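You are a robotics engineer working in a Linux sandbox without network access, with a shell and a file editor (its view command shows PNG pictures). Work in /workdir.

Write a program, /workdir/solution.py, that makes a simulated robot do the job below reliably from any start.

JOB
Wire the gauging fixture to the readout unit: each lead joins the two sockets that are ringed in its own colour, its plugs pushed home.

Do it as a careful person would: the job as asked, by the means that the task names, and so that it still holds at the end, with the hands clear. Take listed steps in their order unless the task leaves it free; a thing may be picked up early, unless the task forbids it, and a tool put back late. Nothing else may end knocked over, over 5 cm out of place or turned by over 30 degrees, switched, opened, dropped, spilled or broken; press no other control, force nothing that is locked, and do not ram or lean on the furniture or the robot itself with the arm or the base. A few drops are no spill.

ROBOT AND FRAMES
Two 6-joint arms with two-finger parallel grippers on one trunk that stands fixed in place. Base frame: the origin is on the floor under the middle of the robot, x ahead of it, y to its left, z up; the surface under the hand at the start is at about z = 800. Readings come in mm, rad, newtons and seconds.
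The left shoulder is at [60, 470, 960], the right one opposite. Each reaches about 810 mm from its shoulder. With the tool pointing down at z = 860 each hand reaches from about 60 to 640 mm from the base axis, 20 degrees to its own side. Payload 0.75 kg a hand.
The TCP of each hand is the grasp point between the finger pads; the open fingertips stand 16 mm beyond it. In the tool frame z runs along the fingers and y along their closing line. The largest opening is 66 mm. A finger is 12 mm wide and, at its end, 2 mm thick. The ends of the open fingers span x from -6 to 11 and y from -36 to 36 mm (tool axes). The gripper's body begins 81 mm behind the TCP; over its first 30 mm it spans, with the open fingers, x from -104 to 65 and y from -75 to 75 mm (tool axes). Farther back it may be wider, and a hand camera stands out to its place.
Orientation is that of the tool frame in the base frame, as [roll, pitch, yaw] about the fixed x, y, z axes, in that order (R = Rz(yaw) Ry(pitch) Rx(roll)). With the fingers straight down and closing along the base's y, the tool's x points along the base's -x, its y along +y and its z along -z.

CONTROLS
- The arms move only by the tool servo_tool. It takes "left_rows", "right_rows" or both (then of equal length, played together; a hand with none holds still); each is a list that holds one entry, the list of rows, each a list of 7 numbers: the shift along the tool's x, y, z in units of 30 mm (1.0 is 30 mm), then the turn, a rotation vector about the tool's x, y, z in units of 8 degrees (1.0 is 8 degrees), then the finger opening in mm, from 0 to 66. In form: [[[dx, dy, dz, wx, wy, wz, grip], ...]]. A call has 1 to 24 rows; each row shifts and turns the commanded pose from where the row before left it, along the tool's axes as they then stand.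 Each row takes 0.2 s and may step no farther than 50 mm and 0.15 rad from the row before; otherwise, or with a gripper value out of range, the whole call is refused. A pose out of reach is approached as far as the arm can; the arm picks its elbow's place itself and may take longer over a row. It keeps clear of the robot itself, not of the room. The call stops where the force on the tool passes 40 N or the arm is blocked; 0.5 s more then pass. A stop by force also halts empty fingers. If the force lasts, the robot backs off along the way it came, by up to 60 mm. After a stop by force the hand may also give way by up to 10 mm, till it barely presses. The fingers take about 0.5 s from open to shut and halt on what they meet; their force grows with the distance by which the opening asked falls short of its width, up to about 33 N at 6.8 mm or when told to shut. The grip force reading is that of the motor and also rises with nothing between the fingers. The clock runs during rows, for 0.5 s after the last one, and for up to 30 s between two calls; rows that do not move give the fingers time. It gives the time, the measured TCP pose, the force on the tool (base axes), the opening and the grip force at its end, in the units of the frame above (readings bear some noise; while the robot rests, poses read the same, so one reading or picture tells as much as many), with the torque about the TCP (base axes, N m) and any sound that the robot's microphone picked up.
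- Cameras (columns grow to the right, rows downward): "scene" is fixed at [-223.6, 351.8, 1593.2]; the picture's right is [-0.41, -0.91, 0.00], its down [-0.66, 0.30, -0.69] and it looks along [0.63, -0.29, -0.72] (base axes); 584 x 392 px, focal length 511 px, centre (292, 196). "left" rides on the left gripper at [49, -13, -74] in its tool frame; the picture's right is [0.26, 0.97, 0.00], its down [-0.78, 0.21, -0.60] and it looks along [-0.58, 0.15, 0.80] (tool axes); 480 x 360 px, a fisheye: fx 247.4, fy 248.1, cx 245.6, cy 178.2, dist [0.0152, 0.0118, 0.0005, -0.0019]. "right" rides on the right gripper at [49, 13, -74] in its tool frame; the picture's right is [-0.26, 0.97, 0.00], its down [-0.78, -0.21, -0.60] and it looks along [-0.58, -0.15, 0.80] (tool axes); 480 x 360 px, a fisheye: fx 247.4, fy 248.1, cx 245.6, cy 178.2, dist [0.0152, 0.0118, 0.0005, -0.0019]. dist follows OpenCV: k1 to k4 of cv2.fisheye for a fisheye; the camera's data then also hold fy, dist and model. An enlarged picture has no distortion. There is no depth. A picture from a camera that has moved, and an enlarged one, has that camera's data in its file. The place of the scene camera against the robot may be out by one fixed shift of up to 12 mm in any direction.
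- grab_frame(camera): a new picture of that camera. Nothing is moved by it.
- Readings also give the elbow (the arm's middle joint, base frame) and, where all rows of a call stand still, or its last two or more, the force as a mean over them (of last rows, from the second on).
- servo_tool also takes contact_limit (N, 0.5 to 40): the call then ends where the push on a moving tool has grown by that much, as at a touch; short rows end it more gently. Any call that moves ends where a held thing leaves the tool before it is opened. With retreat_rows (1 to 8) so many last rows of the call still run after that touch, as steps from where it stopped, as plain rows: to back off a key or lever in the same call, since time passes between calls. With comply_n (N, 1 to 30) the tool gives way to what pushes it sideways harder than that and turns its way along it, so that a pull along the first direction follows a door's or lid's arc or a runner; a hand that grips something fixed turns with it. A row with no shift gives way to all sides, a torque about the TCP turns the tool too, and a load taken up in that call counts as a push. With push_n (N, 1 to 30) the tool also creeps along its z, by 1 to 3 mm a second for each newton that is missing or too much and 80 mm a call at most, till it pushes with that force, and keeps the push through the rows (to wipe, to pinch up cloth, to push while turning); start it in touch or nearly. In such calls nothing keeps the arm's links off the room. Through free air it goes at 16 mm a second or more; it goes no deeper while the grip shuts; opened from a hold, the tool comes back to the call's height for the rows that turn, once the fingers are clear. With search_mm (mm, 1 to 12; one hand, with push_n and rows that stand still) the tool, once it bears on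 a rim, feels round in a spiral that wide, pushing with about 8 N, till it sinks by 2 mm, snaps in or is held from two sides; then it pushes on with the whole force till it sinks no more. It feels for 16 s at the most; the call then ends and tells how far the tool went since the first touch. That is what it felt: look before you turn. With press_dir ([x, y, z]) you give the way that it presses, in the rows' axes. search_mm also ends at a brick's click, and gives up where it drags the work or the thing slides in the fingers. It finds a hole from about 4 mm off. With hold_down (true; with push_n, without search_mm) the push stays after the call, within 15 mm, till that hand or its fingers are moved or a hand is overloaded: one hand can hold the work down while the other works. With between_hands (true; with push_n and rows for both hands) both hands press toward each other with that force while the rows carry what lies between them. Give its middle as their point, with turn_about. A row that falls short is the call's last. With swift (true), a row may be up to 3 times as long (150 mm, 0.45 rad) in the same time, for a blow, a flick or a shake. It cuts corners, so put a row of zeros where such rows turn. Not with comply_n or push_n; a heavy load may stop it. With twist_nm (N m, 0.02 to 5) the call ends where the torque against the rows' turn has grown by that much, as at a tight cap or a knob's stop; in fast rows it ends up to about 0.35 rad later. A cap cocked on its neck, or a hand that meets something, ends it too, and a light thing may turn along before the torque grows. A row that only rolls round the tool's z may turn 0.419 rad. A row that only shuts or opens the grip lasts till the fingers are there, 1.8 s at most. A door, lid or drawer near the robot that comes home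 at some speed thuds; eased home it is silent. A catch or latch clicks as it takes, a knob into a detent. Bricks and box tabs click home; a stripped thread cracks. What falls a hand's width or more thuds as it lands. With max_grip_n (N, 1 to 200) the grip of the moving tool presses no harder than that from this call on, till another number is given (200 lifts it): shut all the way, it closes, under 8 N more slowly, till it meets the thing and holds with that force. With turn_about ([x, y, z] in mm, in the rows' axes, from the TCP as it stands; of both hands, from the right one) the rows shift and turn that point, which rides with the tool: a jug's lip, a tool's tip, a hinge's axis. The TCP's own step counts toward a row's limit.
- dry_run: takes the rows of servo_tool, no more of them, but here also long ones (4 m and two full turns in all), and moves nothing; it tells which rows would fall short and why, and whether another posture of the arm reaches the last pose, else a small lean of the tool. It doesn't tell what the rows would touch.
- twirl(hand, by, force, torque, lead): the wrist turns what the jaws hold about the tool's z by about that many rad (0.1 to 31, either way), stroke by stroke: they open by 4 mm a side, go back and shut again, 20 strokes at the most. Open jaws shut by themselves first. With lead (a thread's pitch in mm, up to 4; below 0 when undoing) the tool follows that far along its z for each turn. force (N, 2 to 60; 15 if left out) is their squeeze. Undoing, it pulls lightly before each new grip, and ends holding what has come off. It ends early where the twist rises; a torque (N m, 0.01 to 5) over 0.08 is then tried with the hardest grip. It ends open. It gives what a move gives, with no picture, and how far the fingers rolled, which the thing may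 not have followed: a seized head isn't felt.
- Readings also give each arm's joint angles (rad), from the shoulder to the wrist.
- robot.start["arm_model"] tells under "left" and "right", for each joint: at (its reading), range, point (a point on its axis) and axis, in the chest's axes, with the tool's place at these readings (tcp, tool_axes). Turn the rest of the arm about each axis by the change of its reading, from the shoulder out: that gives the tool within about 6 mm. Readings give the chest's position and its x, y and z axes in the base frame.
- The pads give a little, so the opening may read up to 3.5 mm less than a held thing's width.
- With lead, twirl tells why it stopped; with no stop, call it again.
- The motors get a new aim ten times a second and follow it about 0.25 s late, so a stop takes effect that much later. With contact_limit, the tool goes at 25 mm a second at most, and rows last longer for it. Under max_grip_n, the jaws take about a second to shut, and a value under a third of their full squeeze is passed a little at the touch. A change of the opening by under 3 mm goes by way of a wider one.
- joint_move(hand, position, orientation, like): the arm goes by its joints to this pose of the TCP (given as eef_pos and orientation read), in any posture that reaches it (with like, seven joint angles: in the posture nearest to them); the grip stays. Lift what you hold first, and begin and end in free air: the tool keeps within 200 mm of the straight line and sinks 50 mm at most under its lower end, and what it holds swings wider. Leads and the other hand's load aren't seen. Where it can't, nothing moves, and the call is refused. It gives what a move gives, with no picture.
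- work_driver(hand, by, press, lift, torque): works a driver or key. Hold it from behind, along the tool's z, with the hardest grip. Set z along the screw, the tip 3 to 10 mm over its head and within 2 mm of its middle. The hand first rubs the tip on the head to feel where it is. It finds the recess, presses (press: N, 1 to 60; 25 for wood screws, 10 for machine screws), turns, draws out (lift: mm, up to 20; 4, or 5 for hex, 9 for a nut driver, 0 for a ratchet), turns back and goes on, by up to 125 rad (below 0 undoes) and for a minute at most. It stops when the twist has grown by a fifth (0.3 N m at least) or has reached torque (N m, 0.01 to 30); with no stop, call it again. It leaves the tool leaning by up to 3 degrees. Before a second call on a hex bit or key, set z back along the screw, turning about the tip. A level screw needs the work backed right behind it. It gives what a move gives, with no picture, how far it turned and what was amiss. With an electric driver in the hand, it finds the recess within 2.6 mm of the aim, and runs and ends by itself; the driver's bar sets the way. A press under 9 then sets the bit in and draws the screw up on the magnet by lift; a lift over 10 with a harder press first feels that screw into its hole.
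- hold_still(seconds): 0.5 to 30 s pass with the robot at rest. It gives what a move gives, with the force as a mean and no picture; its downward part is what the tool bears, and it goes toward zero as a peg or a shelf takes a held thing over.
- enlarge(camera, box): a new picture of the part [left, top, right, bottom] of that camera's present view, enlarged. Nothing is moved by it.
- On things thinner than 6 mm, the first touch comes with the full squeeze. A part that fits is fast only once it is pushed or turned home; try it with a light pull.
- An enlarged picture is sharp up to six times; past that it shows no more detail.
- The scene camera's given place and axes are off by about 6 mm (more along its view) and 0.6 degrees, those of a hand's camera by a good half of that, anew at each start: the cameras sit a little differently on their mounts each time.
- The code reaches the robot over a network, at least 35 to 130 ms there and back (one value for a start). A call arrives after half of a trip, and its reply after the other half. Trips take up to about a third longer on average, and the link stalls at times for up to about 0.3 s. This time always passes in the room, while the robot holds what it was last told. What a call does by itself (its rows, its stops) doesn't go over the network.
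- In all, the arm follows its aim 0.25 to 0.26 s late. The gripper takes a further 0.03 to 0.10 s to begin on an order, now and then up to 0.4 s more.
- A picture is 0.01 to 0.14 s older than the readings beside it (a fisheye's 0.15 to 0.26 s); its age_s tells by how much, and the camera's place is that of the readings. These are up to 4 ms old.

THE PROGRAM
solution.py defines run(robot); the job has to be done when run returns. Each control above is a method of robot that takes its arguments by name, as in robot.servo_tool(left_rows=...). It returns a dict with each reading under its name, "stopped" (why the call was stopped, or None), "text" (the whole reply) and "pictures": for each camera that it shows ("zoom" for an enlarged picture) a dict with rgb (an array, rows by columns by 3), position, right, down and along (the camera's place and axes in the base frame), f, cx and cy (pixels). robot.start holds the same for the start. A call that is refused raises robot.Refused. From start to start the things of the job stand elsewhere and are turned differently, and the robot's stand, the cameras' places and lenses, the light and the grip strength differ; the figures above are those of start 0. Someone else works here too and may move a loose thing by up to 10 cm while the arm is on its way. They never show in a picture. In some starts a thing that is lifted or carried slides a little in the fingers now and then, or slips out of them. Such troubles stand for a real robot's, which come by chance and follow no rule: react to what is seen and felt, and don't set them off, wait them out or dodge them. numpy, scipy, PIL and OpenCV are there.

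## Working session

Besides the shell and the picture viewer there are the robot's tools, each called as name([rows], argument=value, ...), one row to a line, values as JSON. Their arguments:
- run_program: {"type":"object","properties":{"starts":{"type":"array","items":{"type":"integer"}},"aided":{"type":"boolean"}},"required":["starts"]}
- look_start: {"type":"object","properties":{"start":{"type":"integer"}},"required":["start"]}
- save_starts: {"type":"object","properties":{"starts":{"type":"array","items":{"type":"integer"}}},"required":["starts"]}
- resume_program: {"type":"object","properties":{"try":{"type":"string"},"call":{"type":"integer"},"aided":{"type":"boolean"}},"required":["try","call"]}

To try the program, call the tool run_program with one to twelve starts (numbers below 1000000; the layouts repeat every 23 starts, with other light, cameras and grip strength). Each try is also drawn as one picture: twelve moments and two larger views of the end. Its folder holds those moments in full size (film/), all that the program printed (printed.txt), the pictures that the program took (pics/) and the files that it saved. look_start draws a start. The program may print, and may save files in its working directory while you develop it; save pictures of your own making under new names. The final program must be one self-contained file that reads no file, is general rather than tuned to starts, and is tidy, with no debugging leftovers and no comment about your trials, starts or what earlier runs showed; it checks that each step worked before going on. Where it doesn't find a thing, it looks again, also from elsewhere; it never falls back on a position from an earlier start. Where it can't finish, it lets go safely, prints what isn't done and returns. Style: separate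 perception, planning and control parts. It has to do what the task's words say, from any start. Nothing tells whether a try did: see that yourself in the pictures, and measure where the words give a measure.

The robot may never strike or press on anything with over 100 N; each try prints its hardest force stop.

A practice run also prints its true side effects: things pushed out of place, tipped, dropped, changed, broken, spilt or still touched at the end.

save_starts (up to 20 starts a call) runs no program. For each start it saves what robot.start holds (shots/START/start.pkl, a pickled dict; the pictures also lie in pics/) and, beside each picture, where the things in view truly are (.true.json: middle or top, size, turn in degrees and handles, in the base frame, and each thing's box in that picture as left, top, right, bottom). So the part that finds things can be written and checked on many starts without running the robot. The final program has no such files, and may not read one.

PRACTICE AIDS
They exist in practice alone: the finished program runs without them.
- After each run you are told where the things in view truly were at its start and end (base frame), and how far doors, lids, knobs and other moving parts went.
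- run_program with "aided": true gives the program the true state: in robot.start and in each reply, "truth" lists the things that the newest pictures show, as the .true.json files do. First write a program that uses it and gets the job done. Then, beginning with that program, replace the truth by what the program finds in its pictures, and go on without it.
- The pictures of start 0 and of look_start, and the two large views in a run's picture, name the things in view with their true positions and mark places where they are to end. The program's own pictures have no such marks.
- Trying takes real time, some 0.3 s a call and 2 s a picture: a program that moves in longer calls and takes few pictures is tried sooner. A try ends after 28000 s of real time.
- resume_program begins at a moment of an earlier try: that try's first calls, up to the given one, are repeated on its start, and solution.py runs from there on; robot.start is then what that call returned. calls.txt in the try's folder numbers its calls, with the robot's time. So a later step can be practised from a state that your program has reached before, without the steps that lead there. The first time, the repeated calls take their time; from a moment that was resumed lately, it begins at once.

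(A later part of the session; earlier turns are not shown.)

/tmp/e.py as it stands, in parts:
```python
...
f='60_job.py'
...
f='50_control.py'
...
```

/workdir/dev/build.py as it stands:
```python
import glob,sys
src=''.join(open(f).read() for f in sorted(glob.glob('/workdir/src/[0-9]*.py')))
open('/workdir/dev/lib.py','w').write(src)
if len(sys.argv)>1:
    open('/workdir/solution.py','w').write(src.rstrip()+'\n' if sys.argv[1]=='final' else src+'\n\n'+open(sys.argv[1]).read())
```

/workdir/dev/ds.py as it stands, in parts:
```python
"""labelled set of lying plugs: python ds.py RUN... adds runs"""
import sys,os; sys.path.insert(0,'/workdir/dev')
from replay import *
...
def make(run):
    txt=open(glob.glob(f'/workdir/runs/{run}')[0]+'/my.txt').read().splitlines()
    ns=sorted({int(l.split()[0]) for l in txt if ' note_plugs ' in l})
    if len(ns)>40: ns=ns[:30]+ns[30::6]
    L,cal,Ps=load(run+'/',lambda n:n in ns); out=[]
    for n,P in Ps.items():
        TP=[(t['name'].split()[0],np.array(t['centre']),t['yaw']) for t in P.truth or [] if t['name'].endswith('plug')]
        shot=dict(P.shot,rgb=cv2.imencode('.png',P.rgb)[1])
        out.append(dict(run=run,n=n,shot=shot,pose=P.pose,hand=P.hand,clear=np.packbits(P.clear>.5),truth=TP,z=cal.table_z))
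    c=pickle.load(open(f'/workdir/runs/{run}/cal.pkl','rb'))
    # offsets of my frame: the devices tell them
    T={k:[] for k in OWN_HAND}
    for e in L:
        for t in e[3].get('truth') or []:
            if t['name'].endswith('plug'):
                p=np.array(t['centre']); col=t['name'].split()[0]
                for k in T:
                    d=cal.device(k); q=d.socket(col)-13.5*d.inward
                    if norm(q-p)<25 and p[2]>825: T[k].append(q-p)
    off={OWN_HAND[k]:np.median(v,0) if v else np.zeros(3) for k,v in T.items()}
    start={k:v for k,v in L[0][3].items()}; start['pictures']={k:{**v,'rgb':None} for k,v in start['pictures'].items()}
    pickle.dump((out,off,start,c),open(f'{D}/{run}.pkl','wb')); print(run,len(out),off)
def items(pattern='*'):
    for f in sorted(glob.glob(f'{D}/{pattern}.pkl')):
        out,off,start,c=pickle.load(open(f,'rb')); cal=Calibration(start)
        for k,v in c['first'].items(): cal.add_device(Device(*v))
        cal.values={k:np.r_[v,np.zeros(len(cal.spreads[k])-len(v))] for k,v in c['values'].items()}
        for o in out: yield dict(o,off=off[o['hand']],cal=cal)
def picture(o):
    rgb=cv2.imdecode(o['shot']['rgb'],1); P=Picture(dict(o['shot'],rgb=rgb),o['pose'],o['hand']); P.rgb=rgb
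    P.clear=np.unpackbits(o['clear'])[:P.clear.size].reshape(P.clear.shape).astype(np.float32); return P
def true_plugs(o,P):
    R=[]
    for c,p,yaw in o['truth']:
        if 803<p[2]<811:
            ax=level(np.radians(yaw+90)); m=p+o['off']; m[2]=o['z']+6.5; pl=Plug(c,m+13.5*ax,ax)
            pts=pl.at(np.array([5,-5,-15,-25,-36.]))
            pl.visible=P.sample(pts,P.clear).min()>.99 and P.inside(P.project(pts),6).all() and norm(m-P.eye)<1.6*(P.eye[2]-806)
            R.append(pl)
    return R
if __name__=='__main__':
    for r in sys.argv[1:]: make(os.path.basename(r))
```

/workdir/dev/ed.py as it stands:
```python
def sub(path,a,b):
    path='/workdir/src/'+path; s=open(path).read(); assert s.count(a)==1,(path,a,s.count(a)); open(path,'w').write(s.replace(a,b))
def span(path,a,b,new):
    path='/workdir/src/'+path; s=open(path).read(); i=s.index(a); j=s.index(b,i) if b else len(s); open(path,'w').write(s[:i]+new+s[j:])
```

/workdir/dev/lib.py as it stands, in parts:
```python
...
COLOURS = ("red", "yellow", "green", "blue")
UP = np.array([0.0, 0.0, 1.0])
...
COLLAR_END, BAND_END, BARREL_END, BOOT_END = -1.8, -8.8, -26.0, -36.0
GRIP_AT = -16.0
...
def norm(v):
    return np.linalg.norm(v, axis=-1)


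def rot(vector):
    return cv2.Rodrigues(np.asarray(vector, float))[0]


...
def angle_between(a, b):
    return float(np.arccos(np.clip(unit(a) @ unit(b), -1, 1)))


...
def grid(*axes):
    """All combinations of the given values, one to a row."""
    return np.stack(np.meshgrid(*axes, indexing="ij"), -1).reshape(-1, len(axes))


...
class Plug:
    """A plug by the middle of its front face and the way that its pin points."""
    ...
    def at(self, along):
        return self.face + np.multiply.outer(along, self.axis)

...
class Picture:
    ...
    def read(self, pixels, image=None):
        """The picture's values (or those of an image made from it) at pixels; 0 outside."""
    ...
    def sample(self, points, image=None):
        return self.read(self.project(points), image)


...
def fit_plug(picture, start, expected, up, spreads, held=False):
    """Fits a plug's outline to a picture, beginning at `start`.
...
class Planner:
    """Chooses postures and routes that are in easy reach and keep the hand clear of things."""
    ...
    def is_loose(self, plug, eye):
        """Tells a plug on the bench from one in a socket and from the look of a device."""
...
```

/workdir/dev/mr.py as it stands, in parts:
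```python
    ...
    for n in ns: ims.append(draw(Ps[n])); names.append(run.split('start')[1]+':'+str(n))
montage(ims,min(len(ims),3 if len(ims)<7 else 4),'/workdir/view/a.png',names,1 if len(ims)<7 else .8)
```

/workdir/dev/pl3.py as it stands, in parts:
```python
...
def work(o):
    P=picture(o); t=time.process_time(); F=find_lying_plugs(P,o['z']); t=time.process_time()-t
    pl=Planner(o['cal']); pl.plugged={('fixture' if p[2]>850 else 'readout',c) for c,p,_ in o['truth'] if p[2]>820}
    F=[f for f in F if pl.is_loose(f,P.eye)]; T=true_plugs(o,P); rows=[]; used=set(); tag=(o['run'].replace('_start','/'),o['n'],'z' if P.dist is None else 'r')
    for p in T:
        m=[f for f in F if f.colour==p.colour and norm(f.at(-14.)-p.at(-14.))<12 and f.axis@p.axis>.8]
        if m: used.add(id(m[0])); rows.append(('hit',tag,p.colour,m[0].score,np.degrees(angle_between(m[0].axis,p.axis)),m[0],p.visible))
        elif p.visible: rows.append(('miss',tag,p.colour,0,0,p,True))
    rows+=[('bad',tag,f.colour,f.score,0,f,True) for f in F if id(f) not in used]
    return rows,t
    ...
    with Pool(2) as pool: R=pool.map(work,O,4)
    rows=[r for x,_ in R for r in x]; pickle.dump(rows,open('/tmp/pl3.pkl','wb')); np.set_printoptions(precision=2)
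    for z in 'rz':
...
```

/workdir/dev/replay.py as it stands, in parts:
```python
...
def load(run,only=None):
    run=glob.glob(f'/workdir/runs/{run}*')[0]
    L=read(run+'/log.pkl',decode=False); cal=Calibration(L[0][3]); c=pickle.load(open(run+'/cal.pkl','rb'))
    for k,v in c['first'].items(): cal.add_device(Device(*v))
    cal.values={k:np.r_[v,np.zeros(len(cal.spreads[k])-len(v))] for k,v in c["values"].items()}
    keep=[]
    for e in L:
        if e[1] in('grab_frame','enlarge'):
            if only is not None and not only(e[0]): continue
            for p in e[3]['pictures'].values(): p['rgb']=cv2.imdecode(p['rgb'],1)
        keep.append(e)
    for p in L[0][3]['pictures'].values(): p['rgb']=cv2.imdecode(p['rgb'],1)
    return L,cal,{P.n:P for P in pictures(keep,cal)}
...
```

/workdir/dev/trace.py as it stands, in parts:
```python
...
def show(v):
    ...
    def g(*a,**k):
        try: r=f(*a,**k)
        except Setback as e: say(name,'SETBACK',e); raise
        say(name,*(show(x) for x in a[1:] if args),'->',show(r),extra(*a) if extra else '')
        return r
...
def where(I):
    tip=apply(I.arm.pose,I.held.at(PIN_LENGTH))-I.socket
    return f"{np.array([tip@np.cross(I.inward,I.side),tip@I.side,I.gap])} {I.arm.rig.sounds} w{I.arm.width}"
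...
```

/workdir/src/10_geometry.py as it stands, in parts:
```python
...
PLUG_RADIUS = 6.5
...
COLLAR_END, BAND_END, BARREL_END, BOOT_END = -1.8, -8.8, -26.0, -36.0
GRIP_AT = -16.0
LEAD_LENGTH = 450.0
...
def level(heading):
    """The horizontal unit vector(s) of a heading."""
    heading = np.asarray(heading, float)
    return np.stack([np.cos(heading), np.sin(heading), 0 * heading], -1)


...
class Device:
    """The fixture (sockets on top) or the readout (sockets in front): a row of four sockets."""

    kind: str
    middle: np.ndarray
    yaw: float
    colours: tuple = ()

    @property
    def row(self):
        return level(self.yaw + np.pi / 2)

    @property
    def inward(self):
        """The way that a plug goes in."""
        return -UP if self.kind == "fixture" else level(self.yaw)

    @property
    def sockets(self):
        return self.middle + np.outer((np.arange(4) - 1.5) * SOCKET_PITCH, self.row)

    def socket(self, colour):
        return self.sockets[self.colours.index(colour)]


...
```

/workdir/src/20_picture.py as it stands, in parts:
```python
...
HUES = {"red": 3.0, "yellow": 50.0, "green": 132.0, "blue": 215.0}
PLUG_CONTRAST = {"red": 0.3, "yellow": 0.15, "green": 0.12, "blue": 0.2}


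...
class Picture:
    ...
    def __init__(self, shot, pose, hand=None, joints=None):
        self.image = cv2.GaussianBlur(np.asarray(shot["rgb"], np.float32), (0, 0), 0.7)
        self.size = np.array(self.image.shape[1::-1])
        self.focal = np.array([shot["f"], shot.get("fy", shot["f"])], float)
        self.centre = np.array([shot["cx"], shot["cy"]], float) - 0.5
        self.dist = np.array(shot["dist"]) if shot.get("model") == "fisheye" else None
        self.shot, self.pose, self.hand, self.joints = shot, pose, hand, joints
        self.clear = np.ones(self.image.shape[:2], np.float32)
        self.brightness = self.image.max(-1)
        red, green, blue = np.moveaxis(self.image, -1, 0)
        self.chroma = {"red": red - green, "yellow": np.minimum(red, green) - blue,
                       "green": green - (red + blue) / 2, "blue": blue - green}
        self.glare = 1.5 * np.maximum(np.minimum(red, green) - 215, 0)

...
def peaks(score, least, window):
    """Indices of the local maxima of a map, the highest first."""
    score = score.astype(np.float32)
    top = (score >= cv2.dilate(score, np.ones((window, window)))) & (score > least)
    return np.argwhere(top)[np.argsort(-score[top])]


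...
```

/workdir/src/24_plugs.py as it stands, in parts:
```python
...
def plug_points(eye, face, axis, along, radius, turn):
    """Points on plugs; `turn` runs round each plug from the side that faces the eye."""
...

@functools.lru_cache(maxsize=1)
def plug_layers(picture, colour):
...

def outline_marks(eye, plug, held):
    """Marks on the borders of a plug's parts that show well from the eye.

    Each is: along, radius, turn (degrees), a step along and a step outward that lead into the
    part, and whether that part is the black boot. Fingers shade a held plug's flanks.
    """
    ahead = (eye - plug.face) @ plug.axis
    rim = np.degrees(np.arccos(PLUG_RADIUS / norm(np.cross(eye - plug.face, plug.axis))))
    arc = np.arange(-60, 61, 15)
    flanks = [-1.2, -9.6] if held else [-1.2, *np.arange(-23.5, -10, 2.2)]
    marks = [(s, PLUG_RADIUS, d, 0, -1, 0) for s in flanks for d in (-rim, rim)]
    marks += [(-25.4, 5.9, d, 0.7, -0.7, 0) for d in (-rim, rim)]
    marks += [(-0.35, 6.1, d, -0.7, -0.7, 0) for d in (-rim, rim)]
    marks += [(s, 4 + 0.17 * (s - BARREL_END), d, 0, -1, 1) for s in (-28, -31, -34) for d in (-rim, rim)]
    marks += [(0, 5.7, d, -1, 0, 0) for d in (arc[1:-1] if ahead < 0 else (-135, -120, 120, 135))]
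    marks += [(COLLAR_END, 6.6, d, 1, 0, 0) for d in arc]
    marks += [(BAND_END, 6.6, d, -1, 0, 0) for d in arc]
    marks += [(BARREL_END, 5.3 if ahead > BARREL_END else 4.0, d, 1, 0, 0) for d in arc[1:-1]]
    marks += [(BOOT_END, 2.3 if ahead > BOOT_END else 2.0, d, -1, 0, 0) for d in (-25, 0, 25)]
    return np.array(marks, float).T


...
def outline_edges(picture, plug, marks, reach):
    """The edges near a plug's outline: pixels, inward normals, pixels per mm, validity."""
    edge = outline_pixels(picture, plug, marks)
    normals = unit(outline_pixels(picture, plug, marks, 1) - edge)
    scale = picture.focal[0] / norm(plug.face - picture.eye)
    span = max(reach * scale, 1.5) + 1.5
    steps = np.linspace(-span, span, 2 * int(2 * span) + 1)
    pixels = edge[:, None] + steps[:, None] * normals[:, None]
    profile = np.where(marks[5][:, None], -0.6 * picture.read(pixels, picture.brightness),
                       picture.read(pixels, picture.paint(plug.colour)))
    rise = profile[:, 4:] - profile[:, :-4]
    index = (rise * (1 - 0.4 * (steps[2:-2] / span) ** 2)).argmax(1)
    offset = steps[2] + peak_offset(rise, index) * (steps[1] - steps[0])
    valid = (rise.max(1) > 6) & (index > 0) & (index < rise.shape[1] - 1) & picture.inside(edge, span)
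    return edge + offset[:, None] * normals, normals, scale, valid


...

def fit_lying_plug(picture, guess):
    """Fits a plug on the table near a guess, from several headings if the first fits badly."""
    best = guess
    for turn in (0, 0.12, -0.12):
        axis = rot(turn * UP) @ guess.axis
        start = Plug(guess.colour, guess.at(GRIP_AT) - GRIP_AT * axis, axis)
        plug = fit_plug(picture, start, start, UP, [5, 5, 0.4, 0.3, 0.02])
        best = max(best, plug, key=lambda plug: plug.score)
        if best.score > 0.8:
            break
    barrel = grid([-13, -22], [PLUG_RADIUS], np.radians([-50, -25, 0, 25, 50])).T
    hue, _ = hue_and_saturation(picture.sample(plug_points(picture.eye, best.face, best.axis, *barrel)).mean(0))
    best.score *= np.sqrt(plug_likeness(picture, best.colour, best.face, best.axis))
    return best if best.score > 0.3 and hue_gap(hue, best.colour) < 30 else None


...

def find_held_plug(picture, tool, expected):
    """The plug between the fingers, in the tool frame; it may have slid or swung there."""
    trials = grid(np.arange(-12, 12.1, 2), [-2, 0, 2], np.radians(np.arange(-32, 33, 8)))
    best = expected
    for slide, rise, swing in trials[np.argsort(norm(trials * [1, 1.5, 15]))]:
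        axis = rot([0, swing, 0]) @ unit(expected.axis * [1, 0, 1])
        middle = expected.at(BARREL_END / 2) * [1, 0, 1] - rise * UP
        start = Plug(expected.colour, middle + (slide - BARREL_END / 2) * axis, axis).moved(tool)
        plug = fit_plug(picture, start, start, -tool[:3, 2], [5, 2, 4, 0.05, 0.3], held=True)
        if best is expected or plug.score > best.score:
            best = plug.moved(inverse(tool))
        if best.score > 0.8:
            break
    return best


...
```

```bash
cd /workdir; sed -i "s|run=glob.glob(f'/workdir/runs/{run}\*')\[0\]|run=sorted(glob.glob(f'/workdir/runs/{run}*'))[0]|" dev/replay.py; sed -i "s|load(run+'/',|load(run,|" dev/ds.py; export OMP_NUM_THREADS=1 OPENBLAS_NUM_THREADS=1; python dev/ds.py runs/014_start0 runs/015_* runs/017_* | cut -c1-120; time python dev/pl3.py 1
```

```text
014_start0 92 {'left': array([ 8. , -0.3, -1.5]), 'right': array([ 9.5, -5. , -1.1])}
015_start15 10 {'left': array([-6.2, -7.7, -1.7]), 'right': array([10.8, -6.4,  0.2])}
015_start6 21 {'left': array([-2.4,  3.1, -1.1]), 'right': array([ 5.9, -2.6, -2.4])}
017_start1 13 {'left': array([-6.7, -5.4,  2. ]), 'right': array([10.4, -1.1,  1.7])}
017_start10 21 {'left': array([ 1. ,  9.1, -0.8]), 'right': array([-5. , -3.4,  0.8])}
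017_start13 11 {'left': array([ 1.3, -1.1,  0.4]), 'right': array([-5.7, -4.2, -0.4])}
017_start14 12 {'left': array([-6.6, -9.5,  0.7]), 'right': array([2.5, 0.7, 0.8])}
017_start2 13 {'left': array([8.2, 0.1, 0.5]), 'right': array([-0.4,  4.5,  0. ])}
017_start20 25 {'left': array([ 3.7, -2.3, -1.3]), 'right': array([-2.6,  1.3, -1.2])}
017_start21 10 {'left': array([-0.3, -3.8,  0.2]), 'right': array([ 0.7, -2.4,  0.1])}
017_start3 39 {'left': array([ 3.6,  1.2, -1.2]), 'right': array([-2. ,  6.5, -0.3])}
017_start5 10 {'left': array([ 9. , -4.5, -1.6]), 'right': array([ 6. , -0.6, -1.9])}
017_start7 35 {'left': array([ 0.7, -2.8, -0.2]), 'right': array([  5.8, -12.9,  -0.3])}
017_start8 34 {'left': array([ -3.8, -13.1,  -0.8]), 'right': array([-2.2, -1.8,  0.3])}
017_start9 27 {'left': array([-14.7, -11.6,  -1.6]), 'right': array([ 4.6, -4. , -1.3])}
r red 49 miss 16 score [0.32 0.43 0.6 ] deg [1.  1.9 7.6] bad [0.9  0.85 0.84 0.83 0.61 0.48 0.36 0.3 ]
r yellow 50 miss 19 score [0.41 0.5  0.62] deg [ 1.2  2.7 10.1] bad [0.83 0.71 0.7  0.67 0.64 0.64 0.6  0.55]
r green 53 miss 32 score [0.42 0.53 0.74] deg [1.1 1.7 4.2] bad []
r blue 23 miss 26 score [0.36 0.42 0.58] deg [1.1 1.9 4.9] bad [0.84 0.83 0.79 0.77 0.7  0.69 0.68 0.63]
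z red 47 miss 6 score [0.62 0.74 0.83] deg [0.9 2.  2.2] bad [0.89 0.87 0.87 0.86 0.84 0.84 0.77]
z yellow 38 miss 8 score [0.39 0.64 0.83] deg [0.9 2.5 3.2] bad [0.84 0.76 0.75 0.74 0.62]
z green 38 miss 10 score [0.33 0.49 0.81] deg [0.9 1.6 3.4] bad []
z blue 29 miss 16 score [0.6  0.71 0.82] deg [0.9 1.4 1.8] bad [0.86 0.82 0.82 0.81 0.8  0.78 0.69 0.68]
373 pictures 1.17 s
real	3m43.813s
user	7m19.332s
sys	0m1.674s
```

```bash
cd /workdir; cat > /tmp/t.py <<'EOF'
import sys; sys.path.insert(0,'/workdir/dev')
from ds import *
from collections import Counter
rows=pickle.load(open('/tmp/pl3.pkl','rb'))
print('bad',Counter(r[1][0] for r in rows if r[0]=='bad'))
print('miss',Counter(r[1][0] for r in rows if r[0]=='miss'))
O={(o['run'].replace('_start','/'),o['n']):o for o in items()}
for r in [r for r in rows if r[0]=='bad'][::4]:
    o=O[r[1][:2]]; f=r[5]
    near=min(((norm(p+o['off']-f.at(-13.5)),p+o['off']-f.at(-13.5),y) for c,p,y in o['truth'] if c==f.colour),key=lambda x:x[0],default=None)
    print(r[1],show(f),near)
EOF
python /tmp/t.py | cut -c1-200
```

```text
bad Counter({'014/0': 8, '017/10': 8, '017/9': 8, '015/15': 7, '017/8': 7, '017/21': 4, '015/6': 3, '017/20': 3, '017/1': 2, '017/13': 2, '017/14': 2, '017/2': 2, '017/5': 2, '017/7': 2})
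miss Counter({'014/0': 22, '017/3': 20, '017/7': 15, '017/8': 15, '017/10': 11, '017/9': 11, '017/1': 7, '017/20': 7, '015/15': 6, '015/6': 5, '017/14': 4, '017/21': 4, '017/13': 2, '017/2': 2, '017/5
('014/0', 171, 'z') <b [337.1 382.1 805.7] h89 p-0 s0.45> (np.float64(0.8626421179982119), array([-0.8,  0.1, -0.2]), -180.0)
('014/0', 469, 'z') <b [336.4 382.3 805.8] h90 p1 s0.37> (np.float64(0.4281159074540011), array([-0.4, -0.1, -0.1]), -180.0)
('015/15', 125, 'r') <b [368.6 325.3 807.1] h90 p1 s0.84> (np.float64(2.3794851658392395), array([-1.7, -0.5, -1.5]), -180.0)
('015/15', 145, 'z') <r [333.2 306.  806. ] h90 p0 s0.87> (np.float64(2.4651994876214434), array([-2.4, -0.3, -0.7]), -180.0)
('015/6', 47, 'z') <b [ 330.6 -243.9  805.6] h-89 p1 s0.82> (np.float64(2.1898600526649945), array([ 0.4, -1.2, -1.8]), 1.0)
('017/10', 109, 'r') <r [345.6 163.2 807.3] h83 p-1 s0.30> (np.float64(2.2858570496472144), array([-2. , -1.2,  0.3]), 176.0)
('017/10', 135, 'z') <y [402.5 237.5 806.6] h90 p-1 s0.75> (np.float64(3.582801124159181), array([ 3.3,  1.1, -0.7]), 179.0)
('017/13', 130, 'r') <b [301.9 333.7 807.5] h93 p1 s0.70> (np.float64(0.7887126871892519), array([-0.2,  0.7,  0.2]), -177.0)
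('017/2', 124, 'r') <r [304.3 261.3 807. ] h90 p-1 s0.84> (np.float64(0.39179271963323004), array([-0. ,  0.3,  0.3]), -180.0)
('017/20', 146, 'z') <b [334.6 380.  805.6] h90 p-1 s0.68> (np.float64(0.2377635693794518), array([ 0.1,  0.2, -0.1]), -179.0)
('017/21', 175, 'z') <r [385.6 240.2 806.8] h91 p-1 s0.84> (np.float64(0.6072084896757971), array([-0.2, -0.5,  0.2]), -178.0)
('017/7', 167, 'z') <b [324.5 279.2 806.8] h90 p-0 s0.61> (np.float64(1.3786172740372746), array([-0.8,  0.4, -1.1]), 180.0)
('017/8', 145, 'r') <y [353.9 314.3 807.4] h87 p1 s0.55> (np.float64(5.130242482248717), array([-5.,  0., -1.]), 180.0)
('017/9', 115, 'r') <y [364.9 228.  805.3] h82 p-1 s0.64> (np.float64(0.8261708756008525), array([-0.8, -0.2, -0.1]), 174.0)
('017/9', 148, 'r') <y [365.6 228.3 805.3] h85 p-1 s0.47> (np.float64(2.0637898526828176), array([-2. , -0.5, -0.2]), 174.0)
```

```bash
cd /workdir; python - <<'EOF'
s=open('/workdir/dev/ds.py').read()
s=s.replace("m[2]=o['z']+6.5; pl=Plug(c,m+13.5*ax,ax)","""m[2]=o['z']+6.5
            dark=lambda a:P.sample(m+grid([-15,-17,-19],[-3,-1.5,0,1.5,3])@[a,np.cross(UP,a)],np.where(P.clear>.5,P.brightness,255).astype(np.float32)+1).reshape(3,5).mean(0).min() or 999
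            ax=min((ax,-ax),key=dark); pl=Plug(c,m+13.5*ax,ax)""")
open('/workdir/dev/ds.py','w').write(s)
s=open('/workdir/dev/pl3.py').read()
s=s.replace("f.axis@p.axis>.8","abs(f.axis@p.axis)>.8").replace("np.degrees(angle_between(m[0].axis,p.axis))","np.degrees(np.arccos(min(1,abs(m[0].axis@p.axis))))")
open('/workdir/dev/pl3.py','w').write(s)
EOF
cat > dev/patches.py <<'EOF'
import sys; sys.path.insert(0,'/workdir/dev')
from ds import *
def patch(P,p,k=2.5):
    u,v=np.arange(16,-50,-1/k),np.arange(-14,14,1/k)
    pts=p.face+grid(u,v)@[p.axis,np.cross(p.axis,UP)]
    return np.clip(P.sample(pts,P.rgb.astype(np.float32)),0,255).reshape(len(u),len(v),3)[:,:,::-1].astype(np.uint8).copy()
def sheet(L,cols=20):
    ims=[]
    for im,t in L:
        im=np.vstack([im,np.zeros((24,im.shape[1],3),np.uint8)])
        for i,x in enumerate(t): cv2.putText(im,x,(1,im.shape[0]-14+11*i),0,.33,(255,255,255),1)
        ims.append(im)
    while len(ims)%cols: ims.append(ims[0]*0)
    cv2.imwrite('/workdir/view/a.png',np.vstack([np.hstack(ims[i:i+cols]) for i in range(0,len(ims),cols)]))
if __name__=='__main__':
    rows=pickle.load(open('/tmp/pl3.pkl','rb')); O={(o['run'].replace('_start','/'),o['n']):o for o in items()}
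    hit={(r[1],r[2]) for r in rows if r[0]!='miss' and r[3]>.3} if len(sys.argv)>2 else ()
    sel=sorted([r for r in rows if r[0]==sys.argv[1] and (r[1],r[2]) not in hit],key=lambda r:(r[2],-r[3]))
    sheet([(patch(picture(O[r[1][:2]]),r[5]),(r[1][0][1:]+':%d'%r[1][1],r[1][2]+r[2][0]+' %.2f'%r[3])) for r in sel[:80]]); print(len(sel))
EOF
python dev/patches.py miss x
```

```text
82
```

View /workdir/view/a.png

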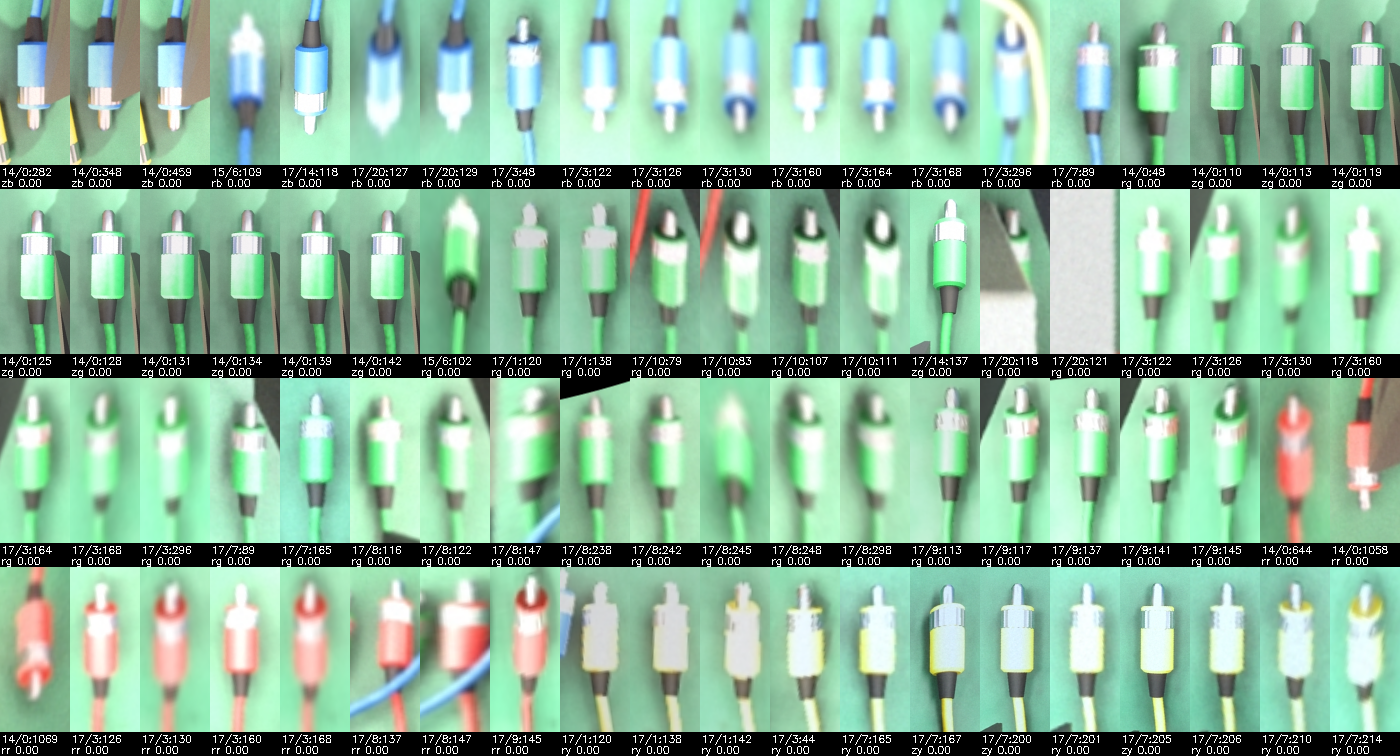

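```bash
cd /workdir; cp src/24_plugs.py dev/24_plugs_old.py; cat > /tmp/e.py <<'EOF'
import sys; sys.path.insert(0,'/workdir/dev')
from ed import *
f='24_plugs.py'
span(f,'@functools.lru_cache(maxsize=1)','def outline_marks','''def plug_samples(picture, face, axis, along, radius, degrees):
    """A picture's shades at all combinations of these places on each plug."""
    pattern = grid(along, radius, np.radians(degrees)).T
    return picture.sample(plug_points(picture.eye, face, axis, *pattern), picture.shades)


def plug_cues(picture, face, axis):
    """How well each part of a plug stands out at these poses, whatever its colour."""
    look = functools.partial(plug_samples, picture, face, axis)
    flanks = look([-4, -9, -15, -22], [PLUG_RADIUS + 3], [-90, 90])
    shoulders, beside_pin = look([-31, -35], [7.0], [-90, 90]), look([5, 8], [6.0], [-90, 90])
    ground = np.median(np.concatenate([flanks, shoulders, beside_pin], -2), -2, keepdims=True)

    def unlike(shades):
        change = shades - ground
        return norm(change[..., :2]) + 0.3 * np.maximum(change[..., 2], 0)

    def low(values, share):
        return np.sort(values, -1)[..., :round(share * values.shape[-1])].mean(-1)

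    pin, band = look([3, 6], [2.5], [-20, 20]), look([-3.5, -7], [PLUG_RADIUS], [-40, 0, 40])
    barrel = look([-12, -18, -23.5], [PLUG_RADIUS], [-50, -20, 20, 50])
    boot, cable = look([-29.5, -32, -34], [3.0], [-25, 25]), look([-40], [-3, -1.5, 0, 1.5, 3], [90])
    black, plain = boot[..., 2].mean(-1), low(unlike(flanks), 0.75)
    cues = np.stack([low(unlike(pin), 0.75) - low(unlike(beside_pin), 0.75),
                     low(unlike(band), 0.67) - plain,
                     low(unlike(barrel), 0.85) - plain,
                     low(barrel[..., 2], 0.5) - black,
                     np.median(shoulders[..., 2], -1) - black,
                     cable[..., 2].mean(-1) - black], -1)
    clear = np.concatenate([pin, band, barrel, boot], -2)[..., 3].mean(-1) > 0.85
    return cues * clear[..., None]


def plug_likeness(picture, face, axis):
    cues = np.maximum(plug_cues(picture, face, axis), 1e-6) / [0.1, 0.15, 0.06, 0.6, 0.5, 0.3]
    return np.prod(cues / (1 + cues), -1) ** (1 / 3)


def plug_colour(picture, face, axis):
    """The colour of a barrel against its metal band; yellow is the one that burns out to white."""
    barrel = plug_samples(picture, face, axis, [-13, -18, -23], [PLUG_RADIUS], np.arange(-60, 61, 20))
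    band = plug_samples(picture, face, axis, [-5.3], [PLUG_RADIUS], [-30, 0, 30])
    red, blue = barrel.mean(0)[:2] - 0.5 * np.median(band, 0)[:2]
    return max((red - 0.3 * abs(blue), "red"), (blue, "blue"), (-red - max(blue, 0), "green"),
               (0.08 - 0.3 * blue, "yellow"))[1]


''')
span(f,'def fit_lying_plug','def find_held_plug','''def best_plug_pose(picture, boot, heading, steps):
    """The boot's place and the heading, within a few steps of these, that look most like a plug."""
    trials = grid(*steps)
    boots, axes = boot + trials * [1, 1, 0], level(heading + trials[:, 2])
    likeness = plug_likeness(picture, boots - BOOT_MIDDLE * axes, axes)
    best = likeness.argmax()
    return boots[best], heading + trials[best, 2], likeness[best]


def find_lying_plugs(picture, floor):
    """The plugs that a picture shows lying at a height, the surest first; it begins at dark spots."""
    height = floor + PLUG_RADIUS
    xs, ys = (picture.eye[k] + np.arange(-330, 330, 1.5) for k in (0, 1))
    places = grid(xs, ys, [height]).reshape(len(xs), len(ys), 3)
    _, _, light, clear = np.moveaxis(picture.sample(places, picture.shades), -1, 0)
    spots = cv2.morphologyEx(light, cv2.MORPH_BLACKHAT, cv2.getStructuringElement(cv2.MORPH_ELLIPSE, (11, 11)))
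    spots = cv2.GaussianBlur(spots * clear, (0, 0), 1.3) * (norm(places - picture.eye) < 1.8 * (picture.eye[2] - height))
    plugs, near = [], np.arange(-2, 3)
    for boot in places[tuple(peaks(spots, 0.15, 7)[:80].T)]:
        boot, heading, score = best_plug_pose(picture, boot, 0, [[-2, 0, 2]] * 2 + [np.arange(0, 6.28, 0.1)])
        if score > 0.15:
            for step in (1.0, 0.4):
                boot, heading, score = best_plug_pose(picture, boot, heading, np.outer([step, step, step / 25], near))
            face = boot - BOOT_MIDDLE * level(heading)
            plugs.append(Plug(plug_colour(picture, face, level(heading)), face, level(heading), score))
    plugs = sorted((plug for plug in plugs if plug.score > 0.2), key=lambda plug: -plug.score)
    return [plug for k, plug in enumerate(plugs)
            if all(norm(plug.at(-17) - other.at(-17)) > 10 for other in plugs[:k])]


''')
sub('10_geometry.py','GRIP_AT = -16.0','GRIP_AT, BOOT_MIDDLE = -16.0, -31.0')
sub('20_picture.py','''    @property
    def eye(self):''','''    @functools.cached_property
    def shades(self):
        """For each pixel: red over green, blue over green, the log of its light, and `clear`."""
        red, green, blue = np.moveaxis(self.image / (self.brightness[..., None] + 40), -1, 0)
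        return np.dstack([red - green, blue - green, np.log(self.brightness + 20), self.clear])

    @property
    def eye(self):''')
EOF
python /tmp/e.py; python dev/build.py; export OMP_NUM_THREADS=1 OPENBLAS_NUM_THREADS=1; time python dev/pl3.py 1
```

```text
r red 68 miss 2 score [0.32 0.36 0.41] deg [ 1.9  5.5 21.3] bad [0.38 0.38 0.36 0.34 0.33 0.33 0.32 0.31]
r yellow 78 miss 1 score [0.31 0.36 0.41] deg [ 2.6  5.  32.5] bad [0.44 0.43 0.42 0.42 0.41 0.41 0.41 0.41]
r green 83 miss 6 score [0.26 0.32 0.4 ] deg [ 1.7  4.6 35.5] bad [0.45 0.42 0.41 0.41 0.41 0.4  0.4  0.4 ]
r blue 40 miss 10 score [0.39 0.4  0.43] deg [ 1.6  3.5 24.7] bad [0.39 0.38 0.38 0.38 0.36 0.35 0.34 0.33]
z red 56 miss 0 score [0.39 0.46 0.48] deg [ 2.6  5.1 36.3] bad [0.34 0.34 0.34 0.34 0.34 0.34 0.33 0.33]
z yellow 50 miss 0 score [0.36 0.45 0.47] deg [2.5 5.  7.9] bad [0.46 0.42 0.42 0.35 0.34 0.33 0.33 0.32]
z green 47 miss 0 score [0.39 0.42 0.44] deg [ 2.1  4.3 16.2] bad [0.43 0.42 0.42 0.41 0.38 0.35 0.32 0.32]
z blue 39 miss 5 score [0.42 0.46 0.48] deg [ 2.6  4.2 12.4] bad [0.31]
373 pictures 0.23 s
real	0m46.999s
user	1m29.668s
sys	0m2.647s
```

```bash
cd /workdir; python dev/patches.py bad; cp view/a.png view/b.png; python - <<'EOF'
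import sys; sys.path.insert(0,'/workdir/dev')
from patches import *
rows=pickle.load(open('/tmp/pl3.pkl','rb')); O={(o['run'].replace('_start','/'),o['n']):o for o in items()}
sel=sorted([r for r in rows if r[0]=='bad'],key=lambda r:-r[3])[:120:2]+[r for r in rows if r[0]=='hit' and r[4]>8][:20]
sheet([(patch(picture(O[r[1][:2]]),r[5]),(r[1][0][1:]+':%d'%r[1][1],r[0][0]+r[1][2]+r[2][0]+' %.2f'%r[3])) for r in sel[:80]])
EOF
```

```text
1272
```

View /workdir/view/a.png

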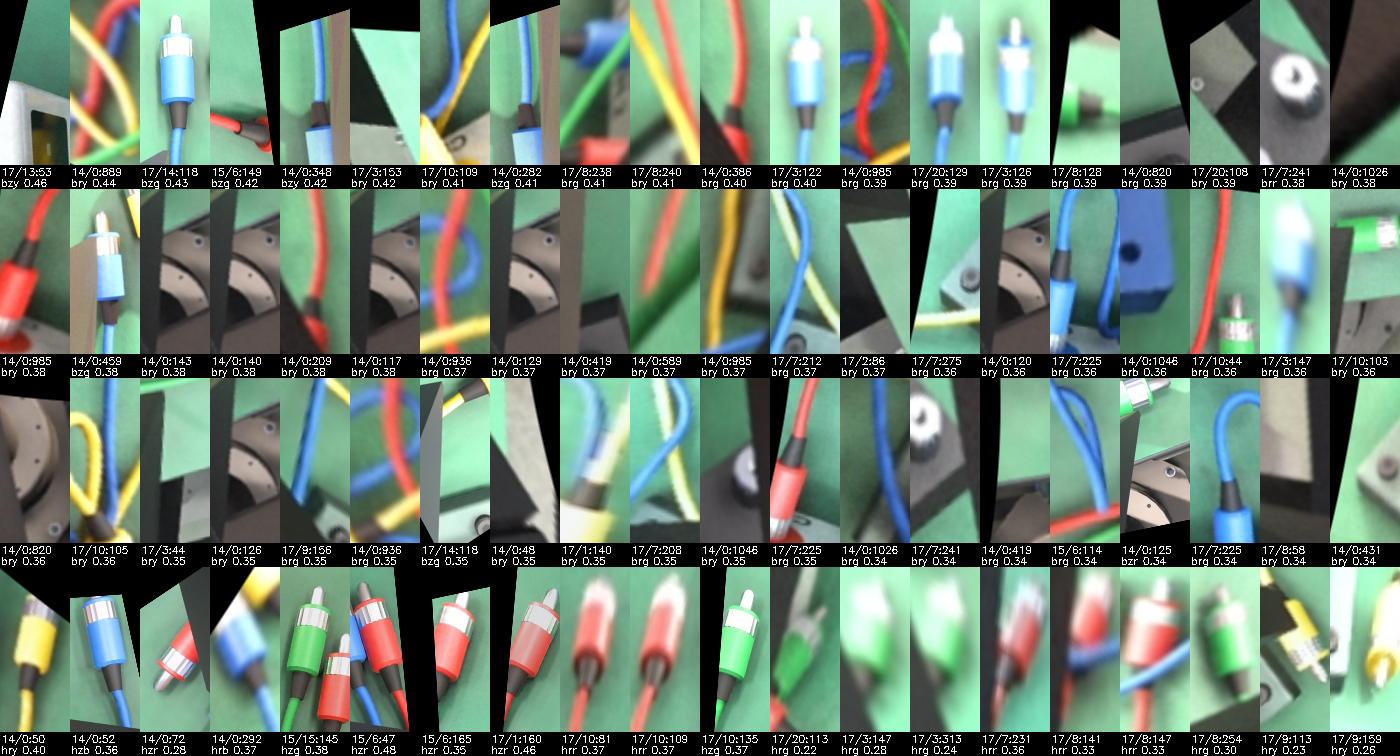

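```bash
cd /workdir; cat > dev/pl4.py <<'EOF'
import sys; sys.path.insert(0,'/workdir/dev')
from ds import *
from multiprocessing import Pool
cv2.setNumThreads(1)
DIRS={'red':0,'blue':135,'green':220,'yellow':280}
def colour_of(P,p):
    barrel = plug_samples(P, p.face, p.axis, [-13, -18, -23], [PLUG_RADIUS], np.arange(-60, 61, 20))
    band = plug_samples(P, p.face, p.axis, [-5.3], [PLUG_RADIUS], [-30, 0, 30])
    v=barrel.mean(0)[:2]-0.5*np.median(band,0)[:2]; a=np.degrees(np.arctan2(v[1],v[0]))
    return ('yellow' if norm(v)<.12 else min(DIRS,key=lambda c:abs((a-DIRS[c]+180)%360-180))),v
def work(o):
    P=picture(o); F=find_lying_plugs(P,o['z']); T=true_plugs(o,P); rows=[]
    pl=Planner(o['cal']); pl.plugged={('fixture' if p[2]>850 else 'readout',c) for c,p,_ in o['truth'] if p[2]>820}
    for f in F:
        if not pl.is_loose(f,P.eye): continue
        m=[p for p in T if norm(f.at(-14.)-p.at(-14.))<10 and abs(f.axis@p.axis)>.8]
        f.colour,v=colour_of(P,f); best=None
        for turn in (0,.12,-.12):
            axis=rot(turn*UP)@f.axis; s=Plug(f.colour,f.at(GRIP_AT)-GRIP_AT*axis,axis); g=fit_plug(P,s,s,UP,[5,5,.4,.3,.02])
            if best is None or g.score>best.score: best=g
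            if best.score>.8: break
        rows.append(dict(key=(o['run'].replace('_start','/'),o['n']),z='z' if P.dist is None else 'r',f=f,g=best,v=v,true=m[0] if m else None))
    return rows
if __name__=='__main__':
    with Pool(2) as pool: R=[r for x in pool.map(work,list(items()),4) for r in x]
    pickle.dump(R,open('/tmp/pl4.pkl','wb')); np.set_printoptions(precision=2)
    deg=lambda a,b:np.degrees(np.arccos(min(1,abs(a.axis@b.axis))))
    for c in COLOURS:
        t=[r for r in R if r['true'] and r['true'].colour==c and r['true'].visible]; b=[r for r in R if not r['true'] and r['f'].colour==c]
        v=np.array([r['v'] for r in t]); a=(np.degrees(np.arctan2(v[:,1],v[:,0]))-DIRS[c]+180)%360-180
        print(c,len(t),'wrong',sum(r['f'].colour!=c for r in t),'ang',np.percentile(a,[0,5,50,95,100]).round(),'norm',np.percentile(norm(v),[0,5,50]),'fit',np.percentile([r['g'].score for r in t],[0,3,10,25,50]),'deg',np.percentile([deg(r['g'],r['true']) for r in t],[50,90,100]).round(1),'| bad',len(b),np.percentile([r['g'].score for r in b],[50,90,97,100]))
EOF
export OMP_NUM_THREADS=1 OPENBLAS_NUM_THREADS=1; time python dev/pl4.py
```

```text
red 117 wrong 6 ang [-127.  -21.   -6.   -2.   77.] norm [0.02 0.15 0.36] fit [0.16 0.23 0.63 0.8  0.89] deg [ 1.   2.5 16. ] | bad 78 [0.16 0.22 0.25 0.28]
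yellow 110 wrong 0 ang [-56. -31. -11.  -5.  -0.] norm [0.04 0.07 0.16] fit [0.23 0.49 0.59 0.68 0.77] deg [1.1 2.6 9.4] | bad 675 [0.17 0.28 0.33 0.39]
green 123 wrong 3 ang [-12.  -7.  -3.   0.   4.] norm [0.04 0.31 0.45] fit [0.11 0.28 0.6  0.74 0.84] deg [ 1.1  1.9 35.2] | bad 409 [0.16 0.26 0.31 0.36]
blue 88 wrong 3 ang [-27.  -7.   4.  29. 133.] norm [0.06 0.19 0.29] fit [0.22 0.28 0.51 0.69 0.87] deg [0.9 2.1 6.6] | bad 79 [0.23 0.31 0.34 0.36]
real	1m7.282s
user	2m9.651s
sys	0m2.933s
```

```bash
cd /workdir; python - <<'EOF'
import sys; sys.path.insert(0,'/workdir/dev')
from patches import *
R=pickle.load(open('/tmp/pl4.pkl','rb')); O={(o['run'].replace('_start','/'),o['n']):o for o in items()}
sel=sorted([r for r in R if r['true'] and r['true'].visible and (r['g'].score<.52 or r['f'].colour!=r['true'].colour)],key=lambda r:r['g'].score)
sheet([(patch(picture(O[r['key']]),r['g']),(r['key'][0][1:]+':%d'%r['key'][1],r['z']+r['f'].colour[0]+' %.2f %.2f'%(r['g'].score,r['f'].score))) for r in sel[:60]])
print(np.percentile([r['f'].score for r in R if r['true'] and r['true'].visible and r['g'].score>.45],[0,1,3,10]),np.percentile([r['f'].score for r in R if not r['true']],[10,30,50,70]))
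EOF
```

```text
[0.3 0.3 0.3 0.4] [0.2 0.2 0.3 0.3]
```

View /workdir/view/a.png

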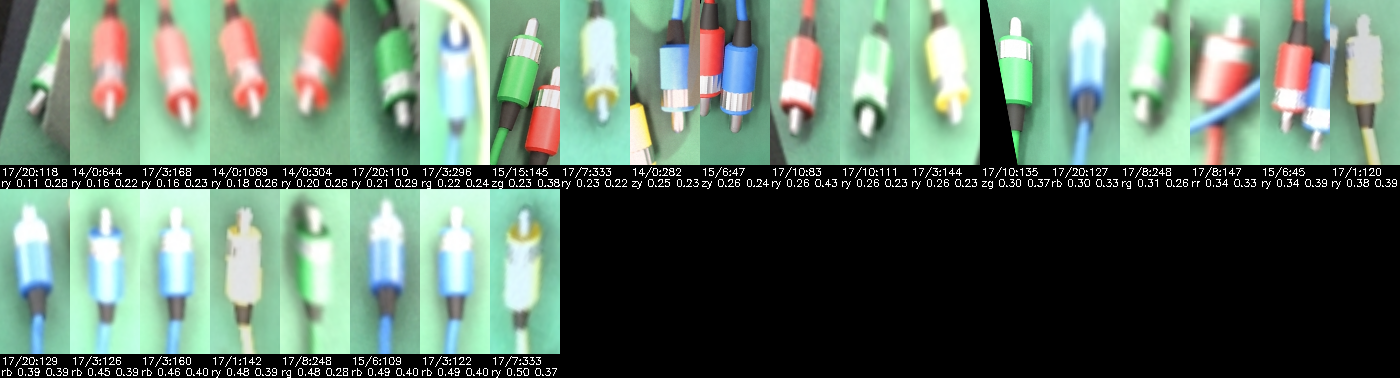

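```bash
cd /workdir; cat > /tmp/e.py <<'EOF'
import sys; sys.path.insert(0,'/workdir/dev')
from ed import *
f='24_plugs.py'
span(f,'def plug_cues','def outline_marks','''def plug_likeness(picture, face, axis):
    """Scores plug poses, whatever the colour, by how pin, band, barrel and boot stand out."""
    look = functools.partial(plug_samples, picture, face, axis)
    flanks = look([-4, -9, -15, -22], [PLUG_RADIUS + 3], [-90, 90])
    shoulders, beside_pin = look([-31, -35], [7.0], [-90, 90]), look([5, 8], [6.0], [-90, 90])
    ground = np.median(np.concatenate([flanks, shoulders, beside_pin], -2), -2, keepdims=True)

    def unlike(shades):
        change = shades - ground
        return norm(change[..., :2]) + 0.3 * np.maximum(change[..., 2], 0)

    def lowest(values, share):
        return np.sort(values, -1)[..., :round(share * values.shape[-1])].mean(-1)

    pin, band = look([3, 6], [2.5], [-20, 20]), look([-3.5, -7], [PLUG_RADIUS], [-40, 0, 40])
    barrel = look([-12, -18, -23.5], [PLUG_RADIUS], [-50, -20, 20, 50])
    boot, cable = look([-29.5, -32, -34], [3.0], [-25, 25]), look([-40], [-3, -1, 1, 3], [90])
    black, plain = boot[..., 2].mean(-1), lowest(unlike(flanks), 0.6)
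    cues = np.stack([(lowest(unlike(pin), 0.75) - lowest(unlike(beside_pin), 0.75)) / 0.1,
                     (lowest(unlike(band), 0.67) - plain) / 0.15,
                     (lowest(unlike(barrel), 0.85) - plain) / 0.06,
                     (lowest(barrel[..., 2], 0.5) - black) / 0.6,
                     (np.median(shoulders[..., 2], -1) - black) / 0.5,
                     (cable[..., 2].mean(-1) - black) / 0.3], -1).clip(0)
    clear = np.concatenate([pin, band, barrel, boot], -2)[..., 3].mean(-1) > 0.85
    return clear * np.prod(cues / (1 + cues), -1) ** (1 / 3)


def plug_colour(picture, face, axis):
    """The colour of a barrel against its metal band; yellow is the one that burns out to white."""
    look = functools.partial(plug_samples, picture, face, axis)
    barrel = look([-13, -18, -23], [PLUG_RADIUS], np.arange(-60, 61, 20))
    band = look([-5.3], [PLUG_RADIUS], [-30, 0, 30])
    tint = barrel.mean(0)[:2] - 0.5 * np.median(band, 0)[:2]
    return "yellow" if norm(tint) < 0.11 else max(COLOURS, key=lambda colour: tint @ TINTS[colour])


''')
span(f,'def best_plug_pose','def find_held_plug','''def plug_with_boot(picture, place):
    """The plug that fits best with its boot near a dark spot on the table, if any does."""
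    trials = grid([-2, 0, 2], [-2, 0, 2], np.arange(0, 2 * np.pi, 0.09))
    axes = level(trials[:, 2])
    faces = place + trials * [1, 1, 0] - BOOT_MIDDLE * axes
    likeness = plug_likeness(picture, faces, axes)
    if likeness.max() < 0.2:
        return None
    face, axis = faces[likeness.argmax()], axes[likeness.argmax()]
    best = guess = Plug(plug_colour(picture, face, axis), face, axis)
    for turn in (0, 0.1, -0.1, 0.2, -0.2):
        axis = rot(turn * UP) @ guess.axis
        start = Plug(guess.colour, guess.at(BARREL_END) - BARREL_END * axis, axis)
        plug = fit_plug(picture, start, start, UP, [5, 5, 0.4, 0.3, 0.02])
        best = max(best, plug, key=lambda plug: plug.score)
        if best.score > 0.78:
            break
    return best if best.score > 0.42 and plug_colour(picture, best.face, best.axis) == best.colour else None


def find_lying_plugs(picture, floor):
    """The plugs that a picture shows lying at the height of a floor, the surest first."""
    height = floor + PLUG_RADIUS
    xs, ys = (picture.eye[k] + np.arange(-330, 330, 1.5) for k in (0, 1))
    places = grid(xs, ys, [height]).reshape(len(xs), len(ys), 3)
    _, _, light, clear = np.moveaxis(picture.sample(places, picture.shades), -1, 0)
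    clear = clear * (norm(places - picture.eye) < 1.8 * (picture.eye[2] - height))
    dark = cv2.morphologyEx(light, cv2.MORPH_BLACKHAT, cv2.getStructuringElement(cv2.MORPH_ELLIPSE, (11, 11)))
    spots = peaks(cv2.GaussianBlur(dark * clear, (0, 0), 1.3), 0.15, 7)[:80]
    plugs = [plug_with_boot(picture, place) for place in places[tuple(spots.T)]]
    plugs = sorted(filter(None, plugs), key=lambda plug: -plug.score)
    return [plug for k, plug in enumerate(plugs)
            if all(norm(plug.at(GRIP_AT) - other.at(GRIP_AT)) > 10 for other in plugs[:k])]


''')
f='20_picture.py'
sub(f,'''PLUG_CONTRAST = {"red": 0.3, "yellow": 0.15, "green": 0.12, "blue": 0.2}
''','''TINTS = {"red": (1, -0.1), "yellow": (0.1, -1), "green": (-0.8, -0.6), "blue": (-0.75, 0.66)}
''')
span(f,'        red, green, blue = np.moveaxis(self.image, -1, 0)','    @functools.cached_property','''
    @functools.cached_property
    def paint(self):
        """How much of each colour the pixels show; in strong light, yellow burns out to white."""
        red, green, blue = np.moveaxis(self.image, -1, 0)
        warm = np.minimum(red, green)
        glare = 1.5 * np.maximum(warm + 40 - max(np.percentile(warm, 99.8), 200), 0)
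        return {"red": red - green, "yellow": warm - blue + glare,
                "green": green - (red + blue) / 2, "blue": blue - (red + green) / 2}

''')
sub('24_plugs.py','picture.paint(plug.colour)','picture.paint[plug.colour]')
EOF
python /tmp/e.py; python dev/build.py; export OMP_NUM_THREADS=1 OPENBLAS_NUM_THREADS=1; time python dev/pl3.py 1; python dev/patches.py miss
```

```text
r red 66 miss 3 score [0.47 0.61 0.81] deg [1.2 2.7 8.2] bad [0.43]
r yellow 75 miss 1 score [0.52 0.61 0.74] deg [ 1.4  3.1 12.2] bad [0.43]
r green 78 miss 7 score [0.55 0.67 0.81] deg [1.  1.7 6.6] bad []
r blue 48 miss 2 score [0.52 0.69 0.82] deg [1.  2.3 6.2] bad []
z red 48 miss 3 score [0.8  0.93 0.95] deg [0.8 1.7 2.5] bad []
z yellow 46 miss 1 score [0.47 0.72 0.89] deg [ 1.   2.5 13.3] bad []
z green 45 miss 2 score [0.65 0.74 0.9 ] deg [1.1 1.4 6.5] bad []
z blue 40 miss 3 score [0.75 0.9  0.93] deg [0.9 1.4 2.8] bad []
373 pictures 0.54 s
22
real	1m44.976s
user	3m26.104s
sys	0m1.358s
```

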